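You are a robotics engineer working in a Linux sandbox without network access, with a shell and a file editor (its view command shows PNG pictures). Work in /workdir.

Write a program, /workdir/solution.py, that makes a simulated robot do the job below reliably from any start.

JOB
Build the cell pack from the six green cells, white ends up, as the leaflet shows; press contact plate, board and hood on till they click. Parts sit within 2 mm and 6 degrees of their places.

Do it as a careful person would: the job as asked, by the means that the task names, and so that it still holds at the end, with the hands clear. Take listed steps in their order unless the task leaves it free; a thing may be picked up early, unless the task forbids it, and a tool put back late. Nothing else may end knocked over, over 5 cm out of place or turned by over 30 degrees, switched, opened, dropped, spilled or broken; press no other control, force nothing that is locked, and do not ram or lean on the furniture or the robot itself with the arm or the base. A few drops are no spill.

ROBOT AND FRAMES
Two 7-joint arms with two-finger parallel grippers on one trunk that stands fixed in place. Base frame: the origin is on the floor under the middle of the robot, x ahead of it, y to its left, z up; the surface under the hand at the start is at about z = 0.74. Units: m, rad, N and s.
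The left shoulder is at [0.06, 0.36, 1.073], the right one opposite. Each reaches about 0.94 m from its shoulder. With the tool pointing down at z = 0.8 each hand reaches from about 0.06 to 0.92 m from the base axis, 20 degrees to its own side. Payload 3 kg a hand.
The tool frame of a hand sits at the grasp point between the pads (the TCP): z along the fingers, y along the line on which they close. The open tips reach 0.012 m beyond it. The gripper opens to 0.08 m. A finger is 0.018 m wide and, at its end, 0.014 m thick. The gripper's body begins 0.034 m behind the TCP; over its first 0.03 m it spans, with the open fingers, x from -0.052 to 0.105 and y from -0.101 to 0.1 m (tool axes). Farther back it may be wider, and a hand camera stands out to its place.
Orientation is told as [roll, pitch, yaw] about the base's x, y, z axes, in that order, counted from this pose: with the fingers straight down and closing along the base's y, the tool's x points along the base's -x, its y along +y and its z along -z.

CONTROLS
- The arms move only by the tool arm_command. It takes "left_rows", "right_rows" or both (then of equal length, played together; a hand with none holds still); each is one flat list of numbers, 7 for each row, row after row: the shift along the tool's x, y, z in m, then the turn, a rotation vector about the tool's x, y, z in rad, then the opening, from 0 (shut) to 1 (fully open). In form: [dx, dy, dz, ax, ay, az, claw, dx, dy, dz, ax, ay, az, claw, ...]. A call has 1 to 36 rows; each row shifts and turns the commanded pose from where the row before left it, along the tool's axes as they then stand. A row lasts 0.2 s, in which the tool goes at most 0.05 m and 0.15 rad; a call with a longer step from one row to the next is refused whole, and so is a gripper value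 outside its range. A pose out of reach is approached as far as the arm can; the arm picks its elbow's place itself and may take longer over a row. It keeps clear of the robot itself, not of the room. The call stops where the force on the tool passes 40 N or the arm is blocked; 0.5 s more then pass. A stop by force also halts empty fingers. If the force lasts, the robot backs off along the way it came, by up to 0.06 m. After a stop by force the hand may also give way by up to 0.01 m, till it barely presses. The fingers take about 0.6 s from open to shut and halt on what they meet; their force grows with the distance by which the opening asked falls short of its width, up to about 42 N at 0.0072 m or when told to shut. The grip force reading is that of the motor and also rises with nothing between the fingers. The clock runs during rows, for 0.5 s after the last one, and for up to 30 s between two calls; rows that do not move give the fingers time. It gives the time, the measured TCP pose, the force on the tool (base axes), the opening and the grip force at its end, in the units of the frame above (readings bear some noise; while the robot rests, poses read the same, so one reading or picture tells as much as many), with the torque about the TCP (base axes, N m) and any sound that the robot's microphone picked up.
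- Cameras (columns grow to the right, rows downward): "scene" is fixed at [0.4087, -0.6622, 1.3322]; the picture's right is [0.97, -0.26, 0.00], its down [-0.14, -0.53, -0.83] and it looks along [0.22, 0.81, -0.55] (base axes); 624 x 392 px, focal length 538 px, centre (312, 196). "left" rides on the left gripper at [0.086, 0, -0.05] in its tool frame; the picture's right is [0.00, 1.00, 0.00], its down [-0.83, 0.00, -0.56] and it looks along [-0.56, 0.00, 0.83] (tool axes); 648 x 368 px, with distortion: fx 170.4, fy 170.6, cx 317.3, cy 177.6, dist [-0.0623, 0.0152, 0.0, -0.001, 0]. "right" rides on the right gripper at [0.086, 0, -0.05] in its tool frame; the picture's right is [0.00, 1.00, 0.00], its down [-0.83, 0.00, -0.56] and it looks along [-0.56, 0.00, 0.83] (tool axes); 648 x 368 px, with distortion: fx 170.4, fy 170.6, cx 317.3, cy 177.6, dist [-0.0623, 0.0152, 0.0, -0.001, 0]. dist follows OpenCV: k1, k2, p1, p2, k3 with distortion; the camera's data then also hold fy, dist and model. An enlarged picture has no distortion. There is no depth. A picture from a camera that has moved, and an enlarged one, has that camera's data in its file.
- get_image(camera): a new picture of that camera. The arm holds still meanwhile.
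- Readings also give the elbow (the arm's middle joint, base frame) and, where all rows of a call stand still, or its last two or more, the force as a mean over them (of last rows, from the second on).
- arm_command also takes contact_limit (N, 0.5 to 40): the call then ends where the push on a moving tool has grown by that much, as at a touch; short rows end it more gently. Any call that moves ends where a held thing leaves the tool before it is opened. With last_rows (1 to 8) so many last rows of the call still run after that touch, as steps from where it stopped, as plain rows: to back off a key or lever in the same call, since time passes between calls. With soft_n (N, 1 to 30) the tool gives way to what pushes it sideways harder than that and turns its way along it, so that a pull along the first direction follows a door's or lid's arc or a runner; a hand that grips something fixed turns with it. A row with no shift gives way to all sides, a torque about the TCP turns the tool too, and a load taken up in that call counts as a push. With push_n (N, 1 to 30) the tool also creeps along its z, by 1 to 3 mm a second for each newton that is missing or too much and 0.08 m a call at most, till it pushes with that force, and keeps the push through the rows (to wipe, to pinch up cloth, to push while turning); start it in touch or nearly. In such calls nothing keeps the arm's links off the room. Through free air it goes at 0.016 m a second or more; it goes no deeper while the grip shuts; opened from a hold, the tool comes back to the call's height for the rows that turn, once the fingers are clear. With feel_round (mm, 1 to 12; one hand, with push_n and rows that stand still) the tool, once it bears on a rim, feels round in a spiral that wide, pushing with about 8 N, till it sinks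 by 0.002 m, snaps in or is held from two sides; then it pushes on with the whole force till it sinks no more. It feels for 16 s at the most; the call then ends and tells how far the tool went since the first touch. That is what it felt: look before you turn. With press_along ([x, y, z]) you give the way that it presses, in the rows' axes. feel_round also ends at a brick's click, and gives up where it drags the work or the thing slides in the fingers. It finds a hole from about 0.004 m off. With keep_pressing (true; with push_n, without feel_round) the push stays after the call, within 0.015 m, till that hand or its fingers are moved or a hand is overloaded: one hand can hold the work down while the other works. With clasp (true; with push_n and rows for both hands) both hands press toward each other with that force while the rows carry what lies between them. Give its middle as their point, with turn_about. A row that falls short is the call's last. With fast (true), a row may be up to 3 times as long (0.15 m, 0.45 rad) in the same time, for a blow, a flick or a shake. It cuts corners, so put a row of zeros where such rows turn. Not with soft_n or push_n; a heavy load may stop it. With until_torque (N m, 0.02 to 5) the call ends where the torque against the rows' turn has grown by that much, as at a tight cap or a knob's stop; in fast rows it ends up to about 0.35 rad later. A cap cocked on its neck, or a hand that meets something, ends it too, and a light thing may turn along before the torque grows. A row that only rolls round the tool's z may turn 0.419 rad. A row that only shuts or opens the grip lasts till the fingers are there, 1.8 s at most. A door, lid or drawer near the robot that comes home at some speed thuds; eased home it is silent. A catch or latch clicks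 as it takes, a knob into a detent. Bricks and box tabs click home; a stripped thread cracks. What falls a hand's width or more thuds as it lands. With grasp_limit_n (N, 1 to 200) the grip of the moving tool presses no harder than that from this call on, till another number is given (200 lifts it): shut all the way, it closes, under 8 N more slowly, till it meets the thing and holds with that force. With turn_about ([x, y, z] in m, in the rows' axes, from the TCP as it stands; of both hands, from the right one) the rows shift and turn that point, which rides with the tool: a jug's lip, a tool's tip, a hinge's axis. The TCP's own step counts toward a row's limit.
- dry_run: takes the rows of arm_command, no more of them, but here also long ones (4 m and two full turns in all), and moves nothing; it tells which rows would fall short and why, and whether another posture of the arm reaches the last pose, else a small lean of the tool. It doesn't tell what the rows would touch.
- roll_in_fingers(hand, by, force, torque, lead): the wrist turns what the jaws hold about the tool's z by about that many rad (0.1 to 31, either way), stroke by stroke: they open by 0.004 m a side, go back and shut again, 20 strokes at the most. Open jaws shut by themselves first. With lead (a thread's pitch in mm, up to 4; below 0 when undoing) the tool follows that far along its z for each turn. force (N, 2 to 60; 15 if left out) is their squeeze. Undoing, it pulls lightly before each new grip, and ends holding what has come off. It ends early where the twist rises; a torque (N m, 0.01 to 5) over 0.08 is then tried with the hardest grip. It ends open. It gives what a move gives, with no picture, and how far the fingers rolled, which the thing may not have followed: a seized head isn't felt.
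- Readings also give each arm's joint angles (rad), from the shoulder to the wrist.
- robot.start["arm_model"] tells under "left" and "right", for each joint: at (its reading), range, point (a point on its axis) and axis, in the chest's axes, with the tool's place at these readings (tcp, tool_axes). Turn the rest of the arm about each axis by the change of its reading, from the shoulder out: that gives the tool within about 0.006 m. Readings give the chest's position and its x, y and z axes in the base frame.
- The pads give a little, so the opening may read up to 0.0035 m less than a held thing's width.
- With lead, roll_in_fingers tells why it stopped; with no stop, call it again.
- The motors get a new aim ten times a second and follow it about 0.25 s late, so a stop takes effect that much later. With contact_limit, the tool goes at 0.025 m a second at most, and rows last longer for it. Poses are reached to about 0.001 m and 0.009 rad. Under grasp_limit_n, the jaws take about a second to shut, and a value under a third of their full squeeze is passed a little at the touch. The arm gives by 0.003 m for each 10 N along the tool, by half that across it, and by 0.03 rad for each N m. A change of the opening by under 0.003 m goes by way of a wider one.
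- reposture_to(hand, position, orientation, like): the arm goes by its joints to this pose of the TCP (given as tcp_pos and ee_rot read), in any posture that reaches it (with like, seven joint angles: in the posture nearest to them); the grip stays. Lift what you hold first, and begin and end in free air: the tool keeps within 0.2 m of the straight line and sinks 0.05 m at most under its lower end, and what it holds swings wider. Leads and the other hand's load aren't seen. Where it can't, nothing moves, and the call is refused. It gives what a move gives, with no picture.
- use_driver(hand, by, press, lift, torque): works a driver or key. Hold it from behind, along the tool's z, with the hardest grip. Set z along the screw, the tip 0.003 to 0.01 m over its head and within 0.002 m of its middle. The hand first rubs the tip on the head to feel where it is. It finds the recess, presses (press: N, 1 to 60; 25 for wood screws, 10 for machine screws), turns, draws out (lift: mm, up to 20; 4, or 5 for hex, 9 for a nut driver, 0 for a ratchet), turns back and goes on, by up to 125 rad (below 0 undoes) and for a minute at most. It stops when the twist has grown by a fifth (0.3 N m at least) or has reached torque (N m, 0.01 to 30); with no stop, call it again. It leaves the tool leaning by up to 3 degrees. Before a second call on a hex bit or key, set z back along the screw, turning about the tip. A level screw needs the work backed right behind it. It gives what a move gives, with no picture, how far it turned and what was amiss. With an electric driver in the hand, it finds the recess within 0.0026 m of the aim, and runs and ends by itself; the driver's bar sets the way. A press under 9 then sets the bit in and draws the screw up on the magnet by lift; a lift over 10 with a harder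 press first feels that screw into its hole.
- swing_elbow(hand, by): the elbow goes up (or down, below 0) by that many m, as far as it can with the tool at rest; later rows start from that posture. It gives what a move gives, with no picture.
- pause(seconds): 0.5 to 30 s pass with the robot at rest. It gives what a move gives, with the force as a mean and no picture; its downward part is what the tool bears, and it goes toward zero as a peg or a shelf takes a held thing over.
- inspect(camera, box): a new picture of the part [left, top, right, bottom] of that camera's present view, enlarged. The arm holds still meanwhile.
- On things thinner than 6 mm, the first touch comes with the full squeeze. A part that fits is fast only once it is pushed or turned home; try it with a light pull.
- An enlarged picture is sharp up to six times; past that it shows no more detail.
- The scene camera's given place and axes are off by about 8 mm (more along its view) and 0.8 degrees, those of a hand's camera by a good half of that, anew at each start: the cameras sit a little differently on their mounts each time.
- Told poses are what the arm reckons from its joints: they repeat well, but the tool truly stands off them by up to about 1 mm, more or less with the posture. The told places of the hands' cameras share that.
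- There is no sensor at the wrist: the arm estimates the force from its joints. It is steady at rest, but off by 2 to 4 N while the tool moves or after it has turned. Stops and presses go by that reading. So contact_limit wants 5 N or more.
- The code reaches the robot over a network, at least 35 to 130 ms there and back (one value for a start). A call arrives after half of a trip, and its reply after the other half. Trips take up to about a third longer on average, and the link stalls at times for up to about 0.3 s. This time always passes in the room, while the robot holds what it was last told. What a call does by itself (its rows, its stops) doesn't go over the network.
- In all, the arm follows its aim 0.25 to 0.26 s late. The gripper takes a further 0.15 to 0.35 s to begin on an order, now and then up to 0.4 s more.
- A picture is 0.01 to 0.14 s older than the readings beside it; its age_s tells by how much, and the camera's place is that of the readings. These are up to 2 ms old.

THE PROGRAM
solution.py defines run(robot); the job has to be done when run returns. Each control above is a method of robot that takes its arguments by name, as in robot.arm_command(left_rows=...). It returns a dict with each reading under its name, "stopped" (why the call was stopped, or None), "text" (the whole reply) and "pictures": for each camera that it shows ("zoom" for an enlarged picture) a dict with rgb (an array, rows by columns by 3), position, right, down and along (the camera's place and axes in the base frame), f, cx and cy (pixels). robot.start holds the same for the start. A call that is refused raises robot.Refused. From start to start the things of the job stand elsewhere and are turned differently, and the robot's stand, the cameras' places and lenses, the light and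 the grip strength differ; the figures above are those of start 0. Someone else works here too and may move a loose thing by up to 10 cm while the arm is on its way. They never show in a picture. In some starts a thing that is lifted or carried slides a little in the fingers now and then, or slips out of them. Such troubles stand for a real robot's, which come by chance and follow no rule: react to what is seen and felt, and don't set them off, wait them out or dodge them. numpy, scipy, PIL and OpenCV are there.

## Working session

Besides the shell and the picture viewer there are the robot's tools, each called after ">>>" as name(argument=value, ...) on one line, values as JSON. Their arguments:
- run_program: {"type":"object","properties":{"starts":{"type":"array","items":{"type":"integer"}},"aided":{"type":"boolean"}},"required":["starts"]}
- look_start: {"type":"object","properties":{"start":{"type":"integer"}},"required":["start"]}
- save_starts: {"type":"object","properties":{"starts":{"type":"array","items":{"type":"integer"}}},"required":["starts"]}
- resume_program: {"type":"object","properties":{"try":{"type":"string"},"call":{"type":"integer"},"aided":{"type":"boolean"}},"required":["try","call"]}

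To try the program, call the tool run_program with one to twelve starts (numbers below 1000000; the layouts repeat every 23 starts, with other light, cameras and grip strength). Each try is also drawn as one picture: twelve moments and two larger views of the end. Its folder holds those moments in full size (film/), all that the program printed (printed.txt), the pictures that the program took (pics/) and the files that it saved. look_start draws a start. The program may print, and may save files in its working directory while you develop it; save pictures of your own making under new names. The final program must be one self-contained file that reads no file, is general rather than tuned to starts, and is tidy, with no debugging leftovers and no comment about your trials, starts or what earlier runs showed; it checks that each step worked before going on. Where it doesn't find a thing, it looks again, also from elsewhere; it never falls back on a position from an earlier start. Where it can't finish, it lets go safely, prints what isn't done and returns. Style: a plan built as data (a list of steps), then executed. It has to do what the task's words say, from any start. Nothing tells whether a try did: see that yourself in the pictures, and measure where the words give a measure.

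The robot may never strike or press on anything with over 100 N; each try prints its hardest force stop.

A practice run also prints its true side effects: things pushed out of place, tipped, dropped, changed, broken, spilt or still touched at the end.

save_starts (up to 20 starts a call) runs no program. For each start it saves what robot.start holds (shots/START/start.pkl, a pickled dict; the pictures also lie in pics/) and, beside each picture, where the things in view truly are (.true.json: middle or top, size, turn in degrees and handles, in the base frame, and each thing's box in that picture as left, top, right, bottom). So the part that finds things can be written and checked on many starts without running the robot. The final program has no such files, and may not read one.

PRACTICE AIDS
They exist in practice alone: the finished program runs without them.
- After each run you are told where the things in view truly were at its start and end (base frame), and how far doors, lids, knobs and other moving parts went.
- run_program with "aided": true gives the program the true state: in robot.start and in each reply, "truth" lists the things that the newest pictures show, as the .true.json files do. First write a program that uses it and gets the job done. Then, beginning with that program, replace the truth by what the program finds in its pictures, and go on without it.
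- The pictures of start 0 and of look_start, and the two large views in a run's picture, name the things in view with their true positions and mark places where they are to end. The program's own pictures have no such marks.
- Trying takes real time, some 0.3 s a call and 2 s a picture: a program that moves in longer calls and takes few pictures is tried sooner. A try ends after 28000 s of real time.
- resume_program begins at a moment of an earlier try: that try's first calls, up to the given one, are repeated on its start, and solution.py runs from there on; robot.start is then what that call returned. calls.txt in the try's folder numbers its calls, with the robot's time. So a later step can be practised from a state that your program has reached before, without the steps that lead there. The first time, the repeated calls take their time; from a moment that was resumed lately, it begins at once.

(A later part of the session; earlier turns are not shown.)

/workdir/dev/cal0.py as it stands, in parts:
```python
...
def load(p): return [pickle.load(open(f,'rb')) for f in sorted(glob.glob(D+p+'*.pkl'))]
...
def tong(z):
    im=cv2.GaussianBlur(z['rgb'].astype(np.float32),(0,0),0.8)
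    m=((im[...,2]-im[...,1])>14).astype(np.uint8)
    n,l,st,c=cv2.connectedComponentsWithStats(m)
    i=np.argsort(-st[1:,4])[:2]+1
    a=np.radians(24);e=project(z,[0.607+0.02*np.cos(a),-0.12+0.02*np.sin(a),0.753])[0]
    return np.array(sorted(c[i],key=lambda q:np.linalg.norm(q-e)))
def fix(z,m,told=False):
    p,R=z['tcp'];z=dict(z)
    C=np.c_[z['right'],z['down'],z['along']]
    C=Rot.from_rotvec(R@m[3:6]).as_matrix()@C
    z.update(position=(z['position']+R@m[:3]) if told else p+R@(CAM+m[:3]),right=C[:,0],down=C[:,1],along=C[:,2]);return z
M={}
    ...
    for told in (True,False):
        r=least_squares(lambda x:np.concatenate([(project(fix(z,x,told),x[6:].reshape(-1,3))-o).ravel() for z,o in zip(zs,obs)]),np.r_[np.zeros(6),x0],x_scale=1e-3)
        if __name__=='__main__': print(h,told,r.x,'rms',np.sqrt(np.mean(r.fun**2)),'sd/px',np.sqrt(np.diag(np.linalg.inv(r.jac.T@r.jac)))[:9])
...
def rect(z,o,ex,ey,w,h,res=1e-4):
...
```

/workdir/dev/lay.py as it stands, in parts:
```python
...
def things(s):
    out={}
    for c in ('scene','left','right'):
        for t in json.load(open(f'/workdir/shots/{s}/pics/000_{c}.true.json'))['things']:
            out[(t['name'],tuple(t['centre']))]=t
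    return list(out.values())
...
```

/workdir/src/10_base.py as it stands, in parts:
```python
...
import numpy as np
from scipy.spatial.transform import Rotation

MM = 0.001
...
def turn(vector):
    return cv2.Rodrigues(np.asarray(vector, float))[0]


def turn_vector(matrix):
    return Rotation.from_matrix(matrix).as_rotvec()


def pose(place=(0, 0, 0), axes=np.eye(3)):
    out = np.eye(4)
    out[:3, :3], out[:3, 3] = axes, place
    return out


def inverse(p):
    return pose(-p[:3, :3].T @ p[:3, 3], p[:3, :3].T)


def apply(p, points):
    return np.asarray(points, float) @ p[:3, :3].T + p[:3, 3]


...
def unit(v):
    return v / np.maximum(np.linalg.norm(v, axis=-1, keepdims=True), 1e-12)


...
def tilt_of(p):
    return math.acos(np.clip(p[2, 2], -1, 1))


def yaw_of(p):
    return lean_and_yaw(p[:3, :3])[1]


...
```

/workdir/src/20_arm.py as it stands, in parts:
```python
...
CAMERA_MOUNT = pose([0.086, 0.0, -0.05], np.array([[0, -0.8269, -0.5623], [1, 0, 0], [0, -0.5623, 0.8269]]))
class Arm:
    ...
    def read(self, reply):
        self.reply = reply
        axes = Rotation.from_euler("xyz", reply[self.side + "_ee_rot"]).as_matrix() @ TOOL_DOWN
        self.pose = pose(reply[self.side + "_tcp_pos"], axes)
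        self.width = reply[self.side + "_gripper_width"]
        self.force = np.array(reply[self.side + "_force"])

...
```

View /workdir/dev/v.png

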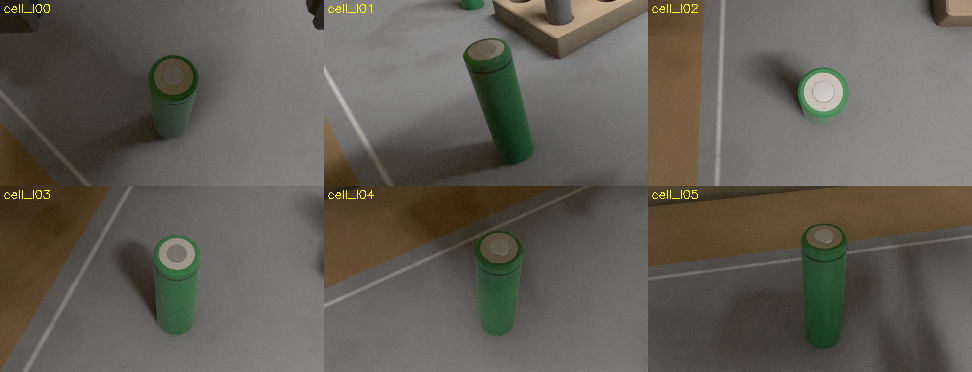

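```bash
cd /workdir/dev && sed -i 's/m=((im\[...,2\]-im\[...,1\])>14)/m=((im[...,2]-im[...,1])\/(im.mean(2)+10)>0.2)/; s/x_scale=1e-3)/x_scale=1e-3,loss="soft_l1")/' cal0.py; python3 cal0.py; cat > r1.py <<'E'
from cal0 import *
def ax(a): a=np.radians(a);return np.array([np.cos(a),np.sin(a),0]),np.array([np.sin(a),-np.cos(a),0])
Zd=np.array([0,0,-1.])
t=[fix(z,M['left']) for z in load('tray')];ex,ey=ax(23);o=np.array([.5435,.217,.74])
ims=[rect(t[4],o-Zd*0.022,ex,ey,.04,.03,1.3e-4),rect(t[1],o-Zd*0.04,ex,Zd,.04,.03,1.3e-4),rect(t[1],o-Zd*0.02-ey*0.0225,ex,Zd,.04,.03,1.3e-4)]
t=[fix(z,M['right']) for z in load('plate')];ex,ey=ax(77);o=np.array([.691,-.18,.74])
ims+=[rect(t[4],o-Zd*0.009,ex,ey,.04,.03,1.3e-4),rect(t[3],o-Zd*0.01-ey*0.0225,ex,Zd,.04,.03,1.3e-4)]
t=[fix(z,M['right']) for z in load('board')];ex,ey=ax(24);o=np.array([.607,-.12,.74])
ims+=[rect(t[4],o-Zd*0.0128,ex,ey,.04,.03,1.3e-4),rect(t[1],o-Zd*0.01-ey*0.007,ex,Zd,.04,.03,1.3e-4)]
t=[fix(z,M['right']) for z in load('hood')];ex,ey=ax(10);o=np.array([.759,.031,.74])
ims+=[rect(t[2],o-Zd*0.081,ex,ey,.04,.03,1.3e-4)]
t=[fix(z,M['left']) for z in load('cell')];ex,ey=ax(0);o=np.array([.6236,.4049,.74])
ims+=[rect(t[2],o-Zd*0.0645,ex,ey,.04,.03,1.3e-4)]
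cv2.imwrite('v.png',np.vstack([np.hstack(ims[i:i+3]) for i in (0,3,6)]));print(ims[0].shape)
E
python3 r1.py
```

```text
left True [-0.0032  0.0033 -0.0028 -0.0164  0.0028  0.006   0.6231  0.4039  0.8056] rms 0.3871089555470406 sd/px [0.0006 0.0005 0.0007 0.0029 0.0033 0.0073 0.0002 0.0003 0.0006]
left False [-0.0027  0.0036 -0.0033 -0.0105  0.      0.0029  0.6236  0.4049  0.8045] rms 0.4576001322515192 sd/px [0.0005 0.0005 0.0007 0.0032 0.0032 0.0063 0.0002 0.0002 0.0005]
right True [-0.0016  0.0008  0.0051  0.003   0.0023  0.0037  0.6247 -0.1125  0.7527  0.5887 -0.1285  0.7528] rms 36.97002564773035 sd/px [0.0003 0.0004 0.0004 0.0019 0.002  0.0029 0.0001 0.0001 0.0003]
right False [-0.0016  0.0011  0.0047  0.004   0.0026  0.0035  0.6245 -0.1118  0.7533  0.5886 -0.1277  0.7535] rms 37.009612642006964 sd/px [0.0003 0.0003 0.0004 0.0019 0.002  0.0028 0.0001 0.0001 0.0003]
(462, 616, 3)
```

View /workdir/dev/v.png

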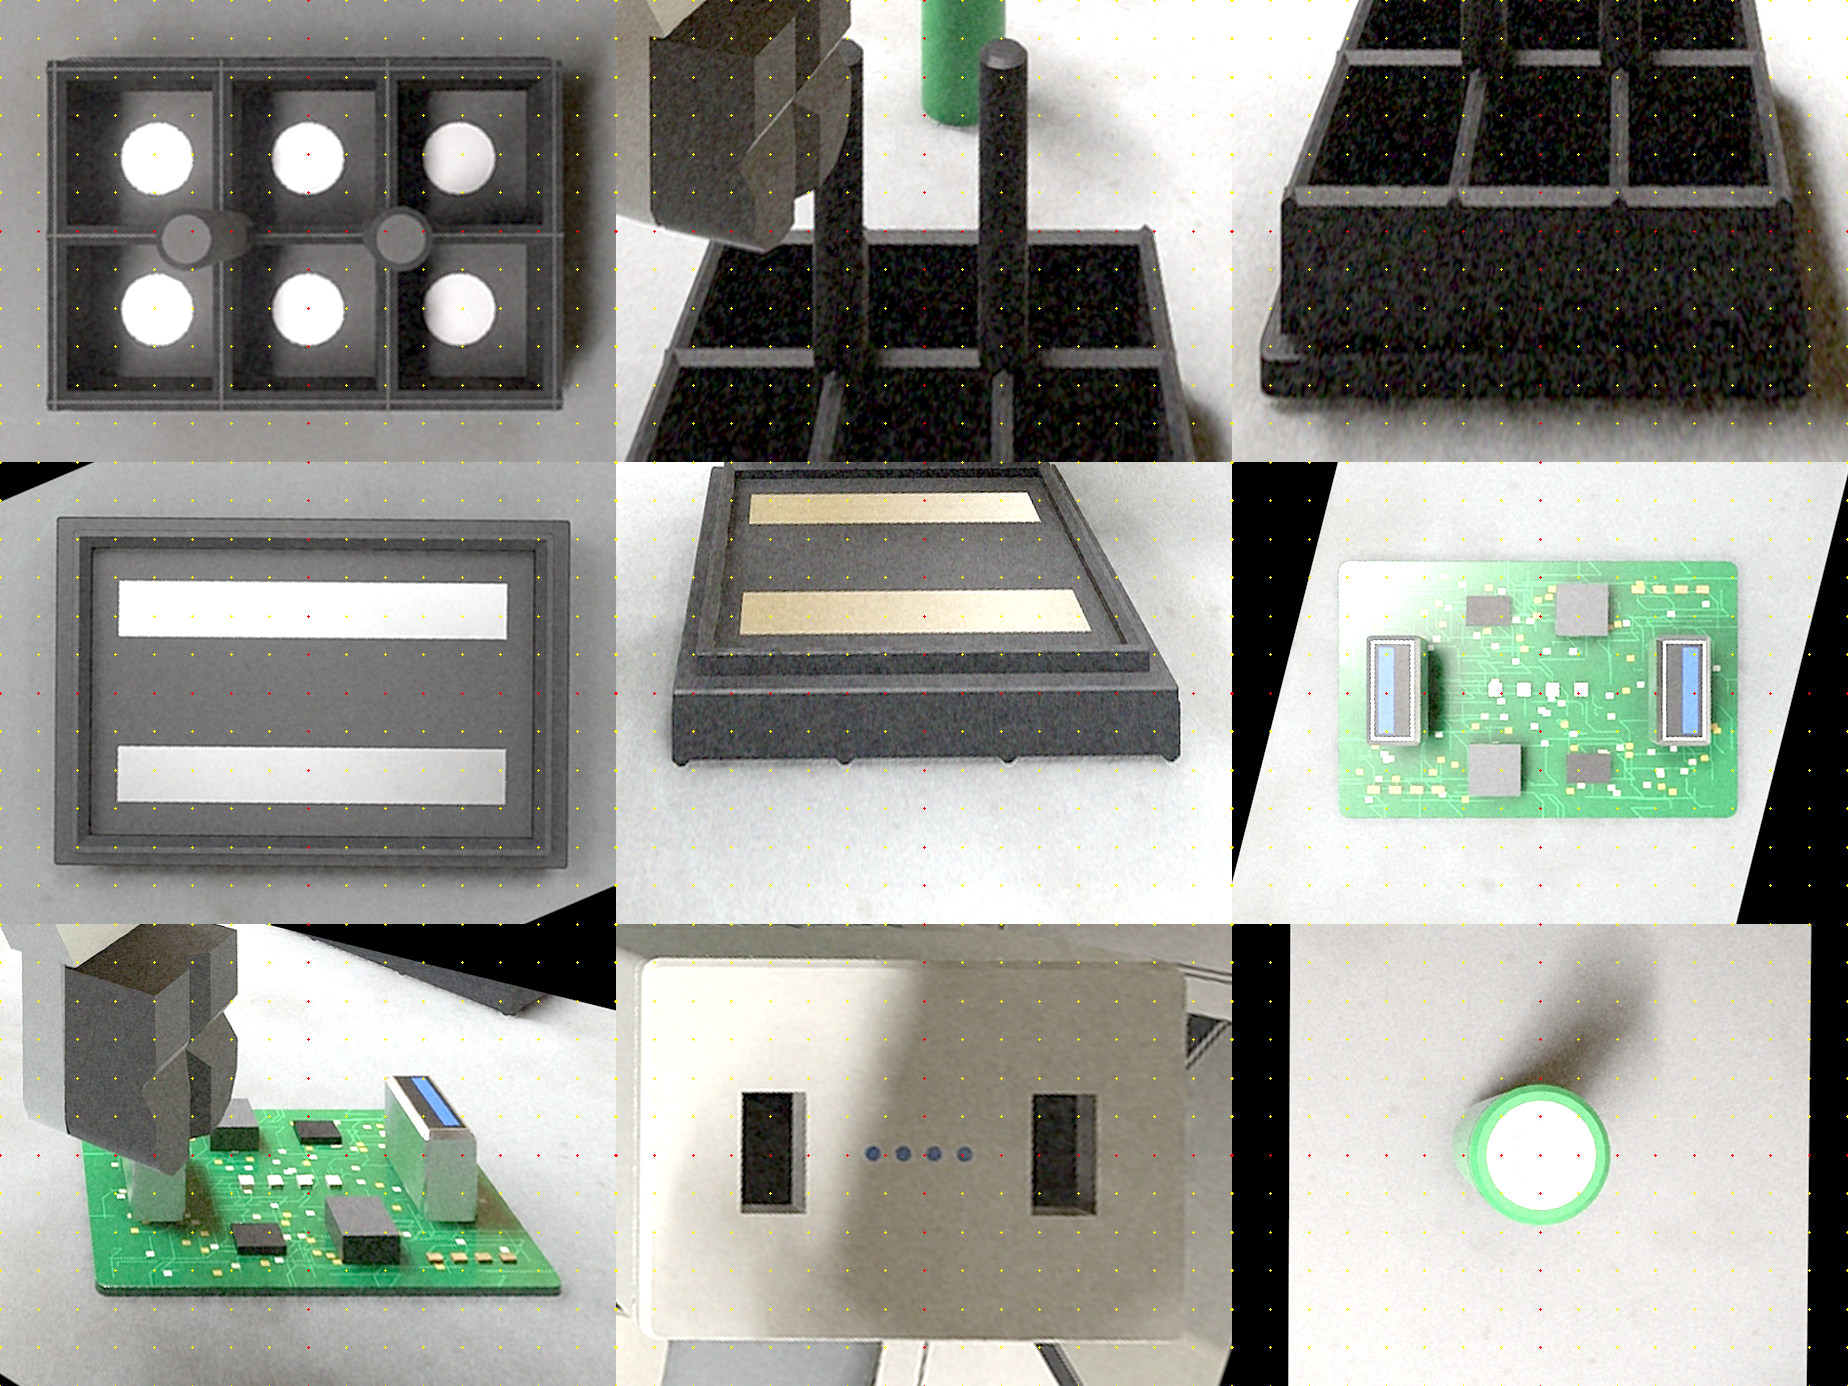

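```bash
cd /workdir/src && sed -i 's/^from scipy.spatial.transform import Rotation/from scipy.spatial import ConvexHull\nfrom scipy.spatial.transform import Rotation/' 10_base.py && cat > 15_shapes.py <<'E'


# ---------------------------------------------------------------- shapes (sizes are given in mm)

# How the inside of an edge differs from its outside, as weights on red, green and blue.
LIGHT = np.ones(3) / 3
DARK = -LIGHT
GREEN = np.array([-0.65, 1.0, -0.35])
BLUE = np.array([-0.8, -0.2, 1.0])
RED = np.array([1.0, -0.8, -0.2])
TAN = np.array([1.0, 0.0, -1.0])


def rectangle(half_x, half_y, z, x=0.0, y=0.0):
    return np.array([[x - half_x, y - half_y, z], [x + half_x, y - half_y, z],
                     [x + half_x, y + half_y, z], [x - half_x, y + half_y, z]]) * MM


def circle(radius, z, x=0.0, y=0.0, corners=36):
    angle = np.arange(corners) * 2 * math.pi / corners
    return np.c_[x + radius * np.cos(angle), y + radius * np.sin(angle), np.full(corners, z)] * MM


def spaced(a, b, gap):
    count = max(1, round(np.linalg.norm(b - a) / gap))
    return a + np.outer((np.arange(count) + 0.5) / count, b - a)


class Solid:
    """A convex body round some outlines; look tells how it stands out from what is behind it."""

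    def __init__(self, *outlines, look=None):
        self.corners, self.look = np.vstack(outlines), look
        self.hull = ConvexHull(self.corners)
        planes = np.unique(self.hull.equations.round(6), axis=0)
        self.normals, self.offsets = planes[:, :3], planes[:, 3]

    def edges(self):
        for face, others in enumerate(self.hull.neighbors):
            for k, other in enumerate(others):
                one, two = self.hull.equations[[face, other], :3]
                if other > face and one @ two < 0.9999:
                    yield *self.corners[np.delete(self.hull.simplices[face], k)], one, two

    def distance(self, points):
        return (points @ self.normals.T + self.offsets).max(axis=1)

    def crossing(self, eye, points, grown=0.0):
        """Where the rays from the eye enter the body, in parts of the way to the points; inf for a miss."""
        start = self.normals @ eye + self.offsets - grown
        rate = (points - eye) @ self.normals.T
        share = -start / np.where(np.abs(rate) < 1e-12, 1e-12, rate)
        enter = np.where(rate < 0, share, 0).max(axis=1)
        leave = np.where(rate >= 0, share, np.inf).min(axis=1)
        return np.where(enter < leave, enter, np.inf)

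    def surface(self, gap):
        points = [self.corners]
        for a, b, c in self.corners[self.hull.simplices]:
            count = math.ceil(max(np.linalg.norm([b - a, c - a], axis=1)) / gap)
            u, v = np.mgrid[:count + 1, :count + 1].reshape(2, -1) / count
            points.append((a + np.outer(u, b - a) + np.outer(v, c - a))[u + v <= 1.0001])
        points = np.vstack(points)
        return points[np.unique(np.round(points / gap), axis=0, return_index=True)[1]]


def block(half_x, half_y, low, high, x=0.0, y=0.0, look=None):
    return Solid(rectangle(half_x, half_y, low, x, y), rectangle(half_x, half_y, high, x, y), look=look)


def rod(radius, low, high, x=0.0, bevel=1.0, corners=36, look=None):
    rings = ((radius - bevel, low), (radius, low + bevel), (radius, high - bevel), (radius - bevel, high))
    return Solid(*(circle(r, z, x, corners=corners) for r, z in rings), look=look)


class Shape:
    """A part as solids and as marks on its upper faces. Its origin is the middle of its foot."""

    def __init__(self, name, solids, marks=(), gap=2 * MM):
        self.name, self.solids = name, solids
        corners = np.vstack([solid.corners for solid in solids])
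        self.half = np.abs(corners[:, :2]).max(axis=0)
        self.height = corners[:, 2].max()
        self.middle = self.height / 2 * Z
        self.radius = np.linalg.norm(corners - self.middle, axis=1).max()
        self.cloud = np.vstack([solid.surface(2 * gap) for solid in solids])
        samples = []
        for solid in solids:
            if solid.look is not None:
                for a, b, one, two in solid.edges():
                    samples += [(p, unit(b - a), unit(one + two), one, two, solid.look) for p in spaced(a, b, gap)]
        outlines = len(samples)
        for outline, look in marks:
            up = unit(np.cross(outline[1] - outline[0], outline[2] - outline[1]))
            for a, b in zip(outline, np.roll(outline, -1, axis=0)):
                samples += [(p, unit(b - a), np.cross(unit(b - a), up), up, up, look) for p in spaced(a, b, gap)]
        self.at, self.way, self.out, self.face_one, self.face_two, self.look = np.swapaxes(samples, 0, 1)
        self.is_mark = np.arange(len(samples)) >= outlines

    def shown(self, eye):
        """The edge samples that an eye at this place in the part's frame sees."""
        sight = unit(eye - self.at)
        one, two = (sight * self.face_one).sum(axis=1), (sight * self.face_two).sum(axis=1)
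        index = np.flatnonzero(np.where(self.is_mark, one > 0.2, one * two < 0))
        mark = self.is_mark[index]
        beside = self.at[index] + 0.5 * MM * self.out[index] + 0.2 * MM * self.face_one[index] * mark[:, None]
        nearest = np.min([solid.crossing(eye, beside) for solid in self.solids], axis=0)
        return index[np.where(mark, nearest > 1, np.isinf(nearest))]
E
cat > ../dev/models.py <<'E'
DIM=dict(
 cell=dict(r=9.1,h=65.,bev=1.,ring=7.),
 tray=dict(hx=33.4,hy=22.6,zw=22.,zr=23.5,fx=35.9,fy=25.1,fz=4.,pr=3.2,px=10.8,pz=63.,dr=5.1,dz=4.3,pitch=21.6),
 plate=dict(hx=33.4,hy=22.6,z0=1.2,z1=9.6,rx=30.6,ry=20.6,rz=12.8,sx=25.2,sy=3.65,sc=10.8,sz=9.8),
 board=dict(hx=28.,hy=18.,t=1.6,tx=19.7,tw=1.,tl=5.65,tz=12.8),
 hood=dict(hx=35.9,hy=25.1,h=80.8,sx=4.15,sy=7.85,sc=19.,bev=0.7))
def make(n,**d):
    d=type('D',(),d)
    if n=='cell': return Shape(n,[rod(d.r,0,d.h,bevel=d.bev,look=GREEN)],[(circle(d.ring,d.h),-GREEN)])
    if n=='tray': return Shape(n,[block(d.fx,d.fy,0,d.fz,look=DARK),Solid(rectangle(d.hx,d.hy,d.fz),rectangle(d.hx,d.hy,d.zw),rectangle(d.hx-1,d.hy-1,d.zr),look=DARK)]+[rod(d.pr,20,d.pz,x=s*d.px,corners=16,look=DARK) for s in(-1,1)])
    if n=='plate': return Shape(n,[block(d.hx,d.hy,d.z0,d.z1,look=DARK)]+[block(1,d.ry,d.z1,d.rz,x=s*(d.rx-1),look=DARK) for s in(-1,1)]+[block(d.rx,1,d.z1,d.rz,y=s*(d.ry-1),look=DARK) for s in(-1,1)],[(rectangle(d.sx,d.sy,d.sz,y=s*d.sc),LIGHT) for s in(-1,1)])
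    if n=='board': return Shape(n,[block(d.hx,d.hy,0,d.t,look=GREEN)]+[block(3.5,7.2,d.t,d.tz-0.1,x=s*19) for s in(-1,1)],[(rectangle(d.tw,d.tl,d.tz,x=s*d.tx),BLUE) for s in(-1,1)])
    if n=='hood': return Shape(n,[Solid(rectangle(d.hx,d.hy,0),rectangle(d.hx,d.hy,d.h-d.bev),rectangle(d.hx-d.bev,d.hy-d.bev,d.h),look=LIGHT)],[(rectangle(d.sx,d.sy,d.h,x=s*d.sc),DARK) for s in(-1,1)]+[(circle(1,d.h,x=x,corners=6),BLUE) for x in(-6,-2,2,6)])
E
cat > 30_vision.py <<'E'


# ---------------------------------------------------------------- seeing

def hand_solids(opening):
    """Fingers, body, camera and wrist in the tool's frame."""
    half = opening / MM / 2
    fingers = []
    for s in (-1, 1):
        fingers.append(block(9, 7.2, -7, 12, y=s * (half + 7.2)))
        fingers.append(Solid(rectangle(9, 3.5, -6, y=s * (half + 11)), rectangle(10.5, 8, -24, y=s * (half + 18.5)),
                             rectangle(10.5, 8, -35, y=s * (half + 18.5))))
    return fingers + HAND_BODY


HAND_BODY = [
    Solid(rectangle(13, 93, -34), rectangle(21, 101, -48), rectangle(21, 101, -125)),
    Solid(rectangle(4, 17, -41, x=98), rectangle(23, 17, -58, x=94), rectangle(23, 17, -68, x=94),
          rectangle(10, 17, -100, x=40)),
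    block(16, 21, -95, -48, x=-37),
]


class View:
    """An undistorted picture with the pose of its camera and of the hand that carries it."""

    def __init__(self, picture, camera, hand=None, opening=None):
        self.rgb = picture["rgb"].astype(np.float32)
        self.f, self.centre = picture["f"], np.array([picture["cx"], picture["cy"]])
        self.size = np.array(self.rgb.shape[1::-1])
        self.camera, self.hand = camera, hand
        self.screens = [] if hand is None else hand_solids(opening)[:5]
        self.slope_maps = {}

    @property
    def eye(self):
        return self.camera[:3, 3]

    def project(self, points):
        local = (points - self.eye) @ self.camera[:3, :3]
        return self.centre + self.f * local[..., :2] / np.maximum(local[..., 2:], 1e-6)

    def on_level(self, pixels, z):
        """Where the pixels' rays meet the level plane at height z."""
        pixels = np.atleast_2d(pixels)
        rays = np.c_[(pixels - self.centre) / self.f, np.ones(len(pixels))] @ self.camera[:3, :3].T
        return self.eye + rays * ((z - self.eye[2]) / np.minimum(rays[:, 2:], -1e-6))

    def scale(self, point):
        """Pixels to the metre at this point."""
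        return self.f / max((point - self.eye) @ self.camera[:3, 2], 0.02)

    def sees(self, points, others=()):
        """Which of the points lie in the picture, hidden neither by the hand nor by the other things."""
        pixels = self.project(points)
        seen = np.all((pixels > 3) & (pixels < self.size - 4), axis=1)
        screens = [(thing.pose, thing.shape.solids, 1 * MM) for thing in others]
        if self.hand is not None:
            screens.append((self.hand, self.screens, 1.5 * MM))
        for frame, solids, grown in screens:
            if seen.any():
                back = inverse(frame)
                eye, local = apply(back, self.eye), apply(back, points[seen])
                seen[seen] = np.min([solid.crossing(eye, local, grown) for solid in solids], axis=0) > 1
        return seen

    def slopes(self, blur):
        """Relative change of red, green and blue along columns and rows; about 1 at a step by a factor of e."""
        level = int(np.clip(round(2 * math.log2(max(blur, 1.0))), 0, 8))
        if level not in self.slope_maps:
            sigma = 2 ** (level / 2)
            soft = cv2.GaussianBlur(self.rgb, (0, 0), sigma)
            span = 2 * round(4 * sigma) + 1
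            gain = 1.25 * math.hypot(sigma, 1) / (cv2.blur(soft, (span, span)) + 12)
            self.slope_maps[level] = [cv2.Sobel(soft, -1, *order, ksize=1) * gain for order in ((1, 0), (0, 1))]
        return self.slope_maps[level]

    def contrast(self, pixels, normals, looks, blur):
        """How strongly the picture shows the expected edges; pixels is (edges, trials, 2)."""
        where = pixels.astype(np.float32)
        across, down = (np.einsum("etc,ec->et", cv2.remap(slope, where, None, cv2.INTER_LINEAR),
                                  looks.astype(np.float32)) for slope in self.slopes(blur))
        return -(across * normals[:, :1] + down * normals[:, 1:])

    def edges(self, shape, where, others=()):
        """The part's visible edge samples: index, place in the room, pixel and outward direction there."""
        index = shape.shown(apply(inverse(where), self.eye))
        index = index[self.sees(apply(where, shape.at[index]), others)]
        points = apply(where, shape.at[index])
        pixels = self.project(points)
        way, out = (self.project(points + 0.1 * MM * v[index] @ where[:3, :3].T) - pixels
                    for v in (shape.way, shape.out))
        normals = unit(way[:, ::-1] * [1, -1])
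        normals *= np.where((normals * out).sum(axis=1) < 0, -1, 1)[:, None]
        return index, points, pixels, normals

    def misses(self, shape, where, others, reach):
        """Pairs each edge sample with the picture's edge within reach of it.

        Gives the samples' index and place, the direction in the room in which the picture's edge lies off,
        how far it does (m) and a weight, which is 0 where no edge shows."""
        index, points, pixels, normals = self.edges(shape, where, others)
        if not len(index):
            return index, points, points, np.zeros(0), np.zeros(0)
        span = max(2.5, reach * self.scale(points.mean(axis=0)))
        steps = np.linspace(-span, span, 21)
        trials = pixels[:, None] + steps[:, None] * normals[:, None]
        strength = self.contrast(trials, normals, shape.look[index], span / 6)
        before, here, after = strength[:, :-2], strength[:, 1:-1], strength[:, 2:]
        merit = np.where((here >= before) & (here > after), np.clip(here - 0.08, 0, None), 0)
        best = np.arange(len(index)), (np.sqrt(merit) * (1.2 - (steps[1:-1] / span) ** 2)).argmax(axis=1)
        bend = np.minimum(before[best] - 2 * here[best] + after[best], -1e-9)
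        nudge = np.clip(0.5 * (before[best] - after[best]) / bend, -0.5, 0.5)
        offset = steps[1:-1][best[1]] + nudge * (steps[1] - steps[0])
        depth = (points - self.eye) @ self.camera[:3, 2]
        slope = np.c_[normals * self.f, -(normals * (pixels - self.centre)).sum(axis=1)] / depth[:, None]
        return (index, points, unit(slope) @ self.camera[:3, :3].T, offset / np.linalg.norm(slope, axis=1),
                np.clip(merit[best] / 0.12, 0, 1))


def levers(points, directions, frame):
    """How far the points go along the directions for shifts along and turns about the frame's axes."""
    return np.c_[directions @ frame[:3, :3], np.cross(points - frame[:3, 3], directions) @ frame[:3, :3]]


def nudge(frame, change):
    """The motion in the room for a small shift along and turn about the frame's axes."""
    return frame @ pose(change[:3], turn(change[3:])) @ inverse(frame)


def robust_step(rates, misses, weights, spread, freedom, so_far):
    """Least squares that discounts misses beyond the spread; each unknown is held near 0 by its freedom."""
    step = np.zeros(rates.shape[1])
    hold = (2 * spread / np.maximum(freedom, 1e-9)) ** 2
    for _ in range(4):
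        trust = weights / (1 + ((misses - rates @ step) / spread) ** 2) ** 2
        step = np.linalg.solve(rates.T * trust @ rates + np.diag(hold), rates.T @ (trust * misses) - hold * so_far)
    return step


LEVEL = np.array([0.02, 0.02, 0, 0, 0, 0.5])
FREE = np.array([0.02, 0.02, 0.02, 0.5, 0.5, 0.5])


def fit(shape, views, where, freedom=LEVEL, others=(), axes=np.eye(3), reaches=(3, 2, 1.2, 0.8, 0.6)):
    """Moves the part till its edges lie on the pictures' edges; freedom counts along and about the axes."""
    so_far = np.zeros(6)
    for reach in reaches:
        frame = pose(apply(where, shape.middle), axes)
        found = [view.misses(shape, where, others, reach * MM) for view in views]
        _, points, directions, misses, weights = map(np.concatenate, zip(*found))
        pixel = 1 / max(view.scale(frame[:3, 3]) for view in views)
        step = robust_step(levers(points, directions, frame), misses, weights, max(0.6 * reach * MM, pixel),
                           freedom, so_far)
        so_far += step
        where = nudge(frame, step) @ where
    return where


def support(shape, view, where, others=(), slack=0.5 * MM):
    """For each edge sample that should show: its index and how well the picture bears it out (0 to 1)."""
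    slack = max(slack, 1.2 / view.scale(where[:3, 3]))
    index, _, _, misses, weights = view.misses(shape, where, others, 1.5 * slack)
    return index, weights * (np.abs(misses) < slack)


def fit_mount(shape, views, where, mount, others=()):
    """Finds how the camera sits on the hand from views of one part that stands still. Updates the views."""
    freedom = np.r_[0.02, 0.02, 0.01, 0.003, 0.003, 0.5, [5 * MM] * 3, [0.01] * 3]
    so_far = np.zeros(12)
    for reach in (2, 1.5, 1.2, 0.8, 0.8, 0.6, 0.6):
        frame = pose(apply(where, shape.middle))
        rows = []
        for view in views:
            view.camera = view.hand @ mount
            _, points, directions, misses, weights = view.misses(shape, where, others, reach * MM)
            rows.append((np.c_[levers(points, directions, frame), -levers(points, directions, view.camera)],
                         misses, weights))
        step = robust_step(*map(np.concatenate, zip(*rows)), 0.6 * reach * MM, freedom, so_far)
        so_far += step
        where = nudge(frame, step[:6]) @ where
        mount = mount @ pose(step[6:9], turn(step[9:]))
    for view in views:
        view.camera = view.hand @ mount
    return where, mount
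E
cd ../dev; cat > lib.py <<'E'
import glob,pickle,sys,time
for f in sorted(glob.glob('/workdir/src/[0-9]*.py')): exec(compile(open(f).read(),f,'exec'))
np.set_printoptions(precision=4,suppress=True,linewidth=200)
def draw(view,items,others=(),g=0.6,slack=0.5*MM):
    im=np.clip(255*(view.rgb[...,::-1]/max(np.percentile(view.rgb,99),60))**g,0,255).astype(np.uint8).copy()
    for shape,where in items:
        idx,pts,px,n=view.edges(shape,where,others); _,s=support(shape,view,where,others,slack)
        for p,ok in zip(px,s): cv2.circle(im,tuple(int(v*8) for v in p),7,(0,255,255) if ok>0.5 else (0,0,255),-1,cv2.LINE_AA,3)
    return im[::-1,::-1] if view.hand is not None else im
def sheet(ims,cols=3,sc=1,name='/workdir/dev/v.png'):
    ims=[cv2.resize(np.ascontiguousarray(i),None,fx=sc,fy=sc,interpolation=cv2.INTER_AREA) for i in ims]
    h=max(i.shape[0] for i in ims);w=max(i.shape[1] for i in ims)
    W=np.zeros((h*((len(ims)+cols-1)//cols),w*cols,3),np.uint8)
    for k,i in enumerate(ims): W[k//cols*h:k//cols*h+i.shape[0],k%cols*w:k%cols*w+i.shape[1]]=i
    cv2.imwrite(name,W)
def ps(p): return '[%.1f %.1f %.1f] yaw %.1f tilt %.1f'%(*(p[:3,3]*1000),np.degrees(yaw_of(p)),np.degrees(tilt_of(p)))
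def ms(m): d=inverse(CAMERA_MOUNT)@m; return str(((m[:3,3]-CAMERA_MOUNT[:3,3])*1000).round(2))+str((turn_vector(m[:3,:3]@CAMERA_MOUNT[:3,:3].T)*1000).round(1))
E
cat > dims.py <<'E'
exec(open('lib.py').read());exec(open('models.py').read())
M0={'left':[-0.0027,0.0036,-0.0033,-0.0105,0,0.0029],'right':[-0.0016,0.0011,0.0047,0.004,0.0026,0.0035]}
ims=[]
for n,h,p,yaw in (('cell','left',[.6236,.4049],0),('tray','left',[.5435,.217],23),('plate','right',[.691,-.18],77),('board','right',[.607,-.12],24),('hood','right',[.758,.031],10)):
    m=pose(CAMERA_MOUNT[:3,3]+M0[h][:3],turn(M0[h][3:])@CAMERA_MOUNT[:3,:3])
    V=[]
    for f in sorted(glob.glob('../runs/007_start2/%s*.pkl'%n)):
        z=pickle.load(open(f,'rb'));H=pose(*z['tcp']);V.append(View(z,H@m,H,0.08))
    d=dict(DIM[n]);W=pose([*p,.74],turn(np.radians(yaw)*Z))
    for it in range(4):
        S=make(n,**d); t=time.time();W,m=fit_mount(S,V,W,m);t=time.time()-t
        if it in(0,3): print(n,ps(W),ms(m),np.round([support(S,v,W)[1].mean() for v in V],2),'%.2fs'%t)
        if it==3:break
        dS=[]
        for k in d:
            S2=make(n,**{**d,k:d[k]+0.002})
            from scipy.spatial import cKDTree
            dd,ii=cKDTree(S2.at).query(S.at); dS.append(np.where(dd[:,None]<1e-5,(S2.at[ii]-S.at)/2e-6,0))
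        rows=[];frame=pose(apply(W,S.middle))
        for v in V:
            idx,pts,di,mi,w=v.misses(S,W,(),0.9*MM)
            rows.append((np.c_[levers(pts,di,frame),-levers(pts,di,v.camera),np.array([((q[idx]@W[:3,:3].T)*di).sum(1) for q in dS]).T],mi,w))
        st=robust_step(*map(np.concatenate,zip(*rows)),0.4*MM,np.r_[.02,.02,.01,.001,.001,.5,[5*MM]*3,[.01]*3,[0.4*MM]*len(d)],np.r_[np.zeros(12),[(d[k]-DIM[n][k])*MM for k in d]])
        for k,s in zip(d,st[12:]): d[k]=round(float(d[k]+s*1000),2)
    print('   ',d)
    ims+=[draw(V[i],[(S,W)],slack=0.3*MM)[:,100:560] for i in (1,3,5)]
sheet(ims,4,1)
E
python3 dims.py
```

```text
cell [623.6 404.9 739.7] yaw 0.1 tilt 0.0 [-3.23  3.44 -3.27][-13.4   3.4   3.2] [0.9  0.94 0.84 0.86 1.   1.  ] 0.11s
cell [623.6 404.9 739.8] yaw 27.8 tilt 0.0 [-3.17  3.47 -3.24][-13.4   2.8   3.6] [0.89 0.95 0.87 0.85 1.   1.  ] 0.04s
    {'r': 9.07, 'h': 64.89, 'bev': 1.04, 'ring': 7.1}
tray [543.4 216.6 740.8] yaw 23.0 tilt 0.0 [-3.45  3.51 -3.92][-13.2   4.7   2.6] [0.65 0.79 0.66 0.87 0.65 0.67 0.95 0.98] 0.11s
tray [543.4 216.7 741.0] yaw 23.0 tilt 0.1 [-3.42  3.5  -3.91][-13.7   4.3   3.3] [0.64 0.78 0.63 0.87 0.68 0.66 0.95 0.98] 0.07s
    {'hx': 33.35, 'hy': 22.64, 'zw': 22.08, 'zr': 23.19, 'fx': 35.84, 'fy': 25.15, 'fz': 4.09, 'pr': 3.13, 'px': 10.72, 'pz': 62.94, 'dr': 5.1, 'dz': 4.3, 'pitch': 21.6}
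plate [691.1 -179.6 740.7] yaw 76.9 tilt 0.0 [-0.91  0.69  3.97][ 4.7  0.2 -3.4] [1.   0.88 1.   0.98 0.9  1.   1.   0.95] 0.18s
plate [691.0 -179.5 740.5] yaw 76.9 tilt 0.0 [-1.    0.74  4.13][ 4.9  0.2 -3.5] [1.   0.85 1.   0.99 0.9  1.   1.   0.95] 0.09s
    {'hx': 33.26, 'hy': 22.57, 'z0': 0.99, 'z1': 9.76, 'rx': 30.74, 'ry': 21.23, 'rz': 12.55, 'sx': 25.09, 'sy': 3.59, 'sc': 10.69, 'sz': 10.09}
board [606.5 -119.8 740.5] yaw 24.2 tilt 0.1 [-0.39  0.46  3.74][ 2.  -0.6 -1.3] [0.96 0.7  0.98 0.86 0.9  0.85 0.98 0.94] 0.18s
board [606.5 -119.8 740.6] yaw 24.2 tilt 0.1 [-1.19  0.55  4.21][ 2.4  2.6 -1.2] [0.95 0.97 1.   0.96 0.9  0.98 0.99 0.96] 0.05s
    {'hx': 27.82, 'hy': 17.84, 't': 1.13, 'tx': 19.76, 'tw': 1.15, 'tl': 5.76, 'tz': 12.85}
hood [758.6 30.6 739.0] yaw 9.1 tilt 0.1 [-0.98  2.08  4.37][ 5.1  5.9 10.9] [0.56 0.67 0.7  0.49 0.69 0.7  0.71] 0.08s
hood [758.2 31.0 740.3] yaw 9.6 tilt 0.2 [-1.58  0.95  4.26][4.7 2.5 1.8] [0.76 0.73 0.75 0.51 0.83 0.85 0.79] 0.05s
    {'hx': 35.1, 'hy': 24.55, 'h': 80.93, 'sx': 4.16, 'sy': 7.85, 'sc': 18.95, 'bev': 0.4}
```

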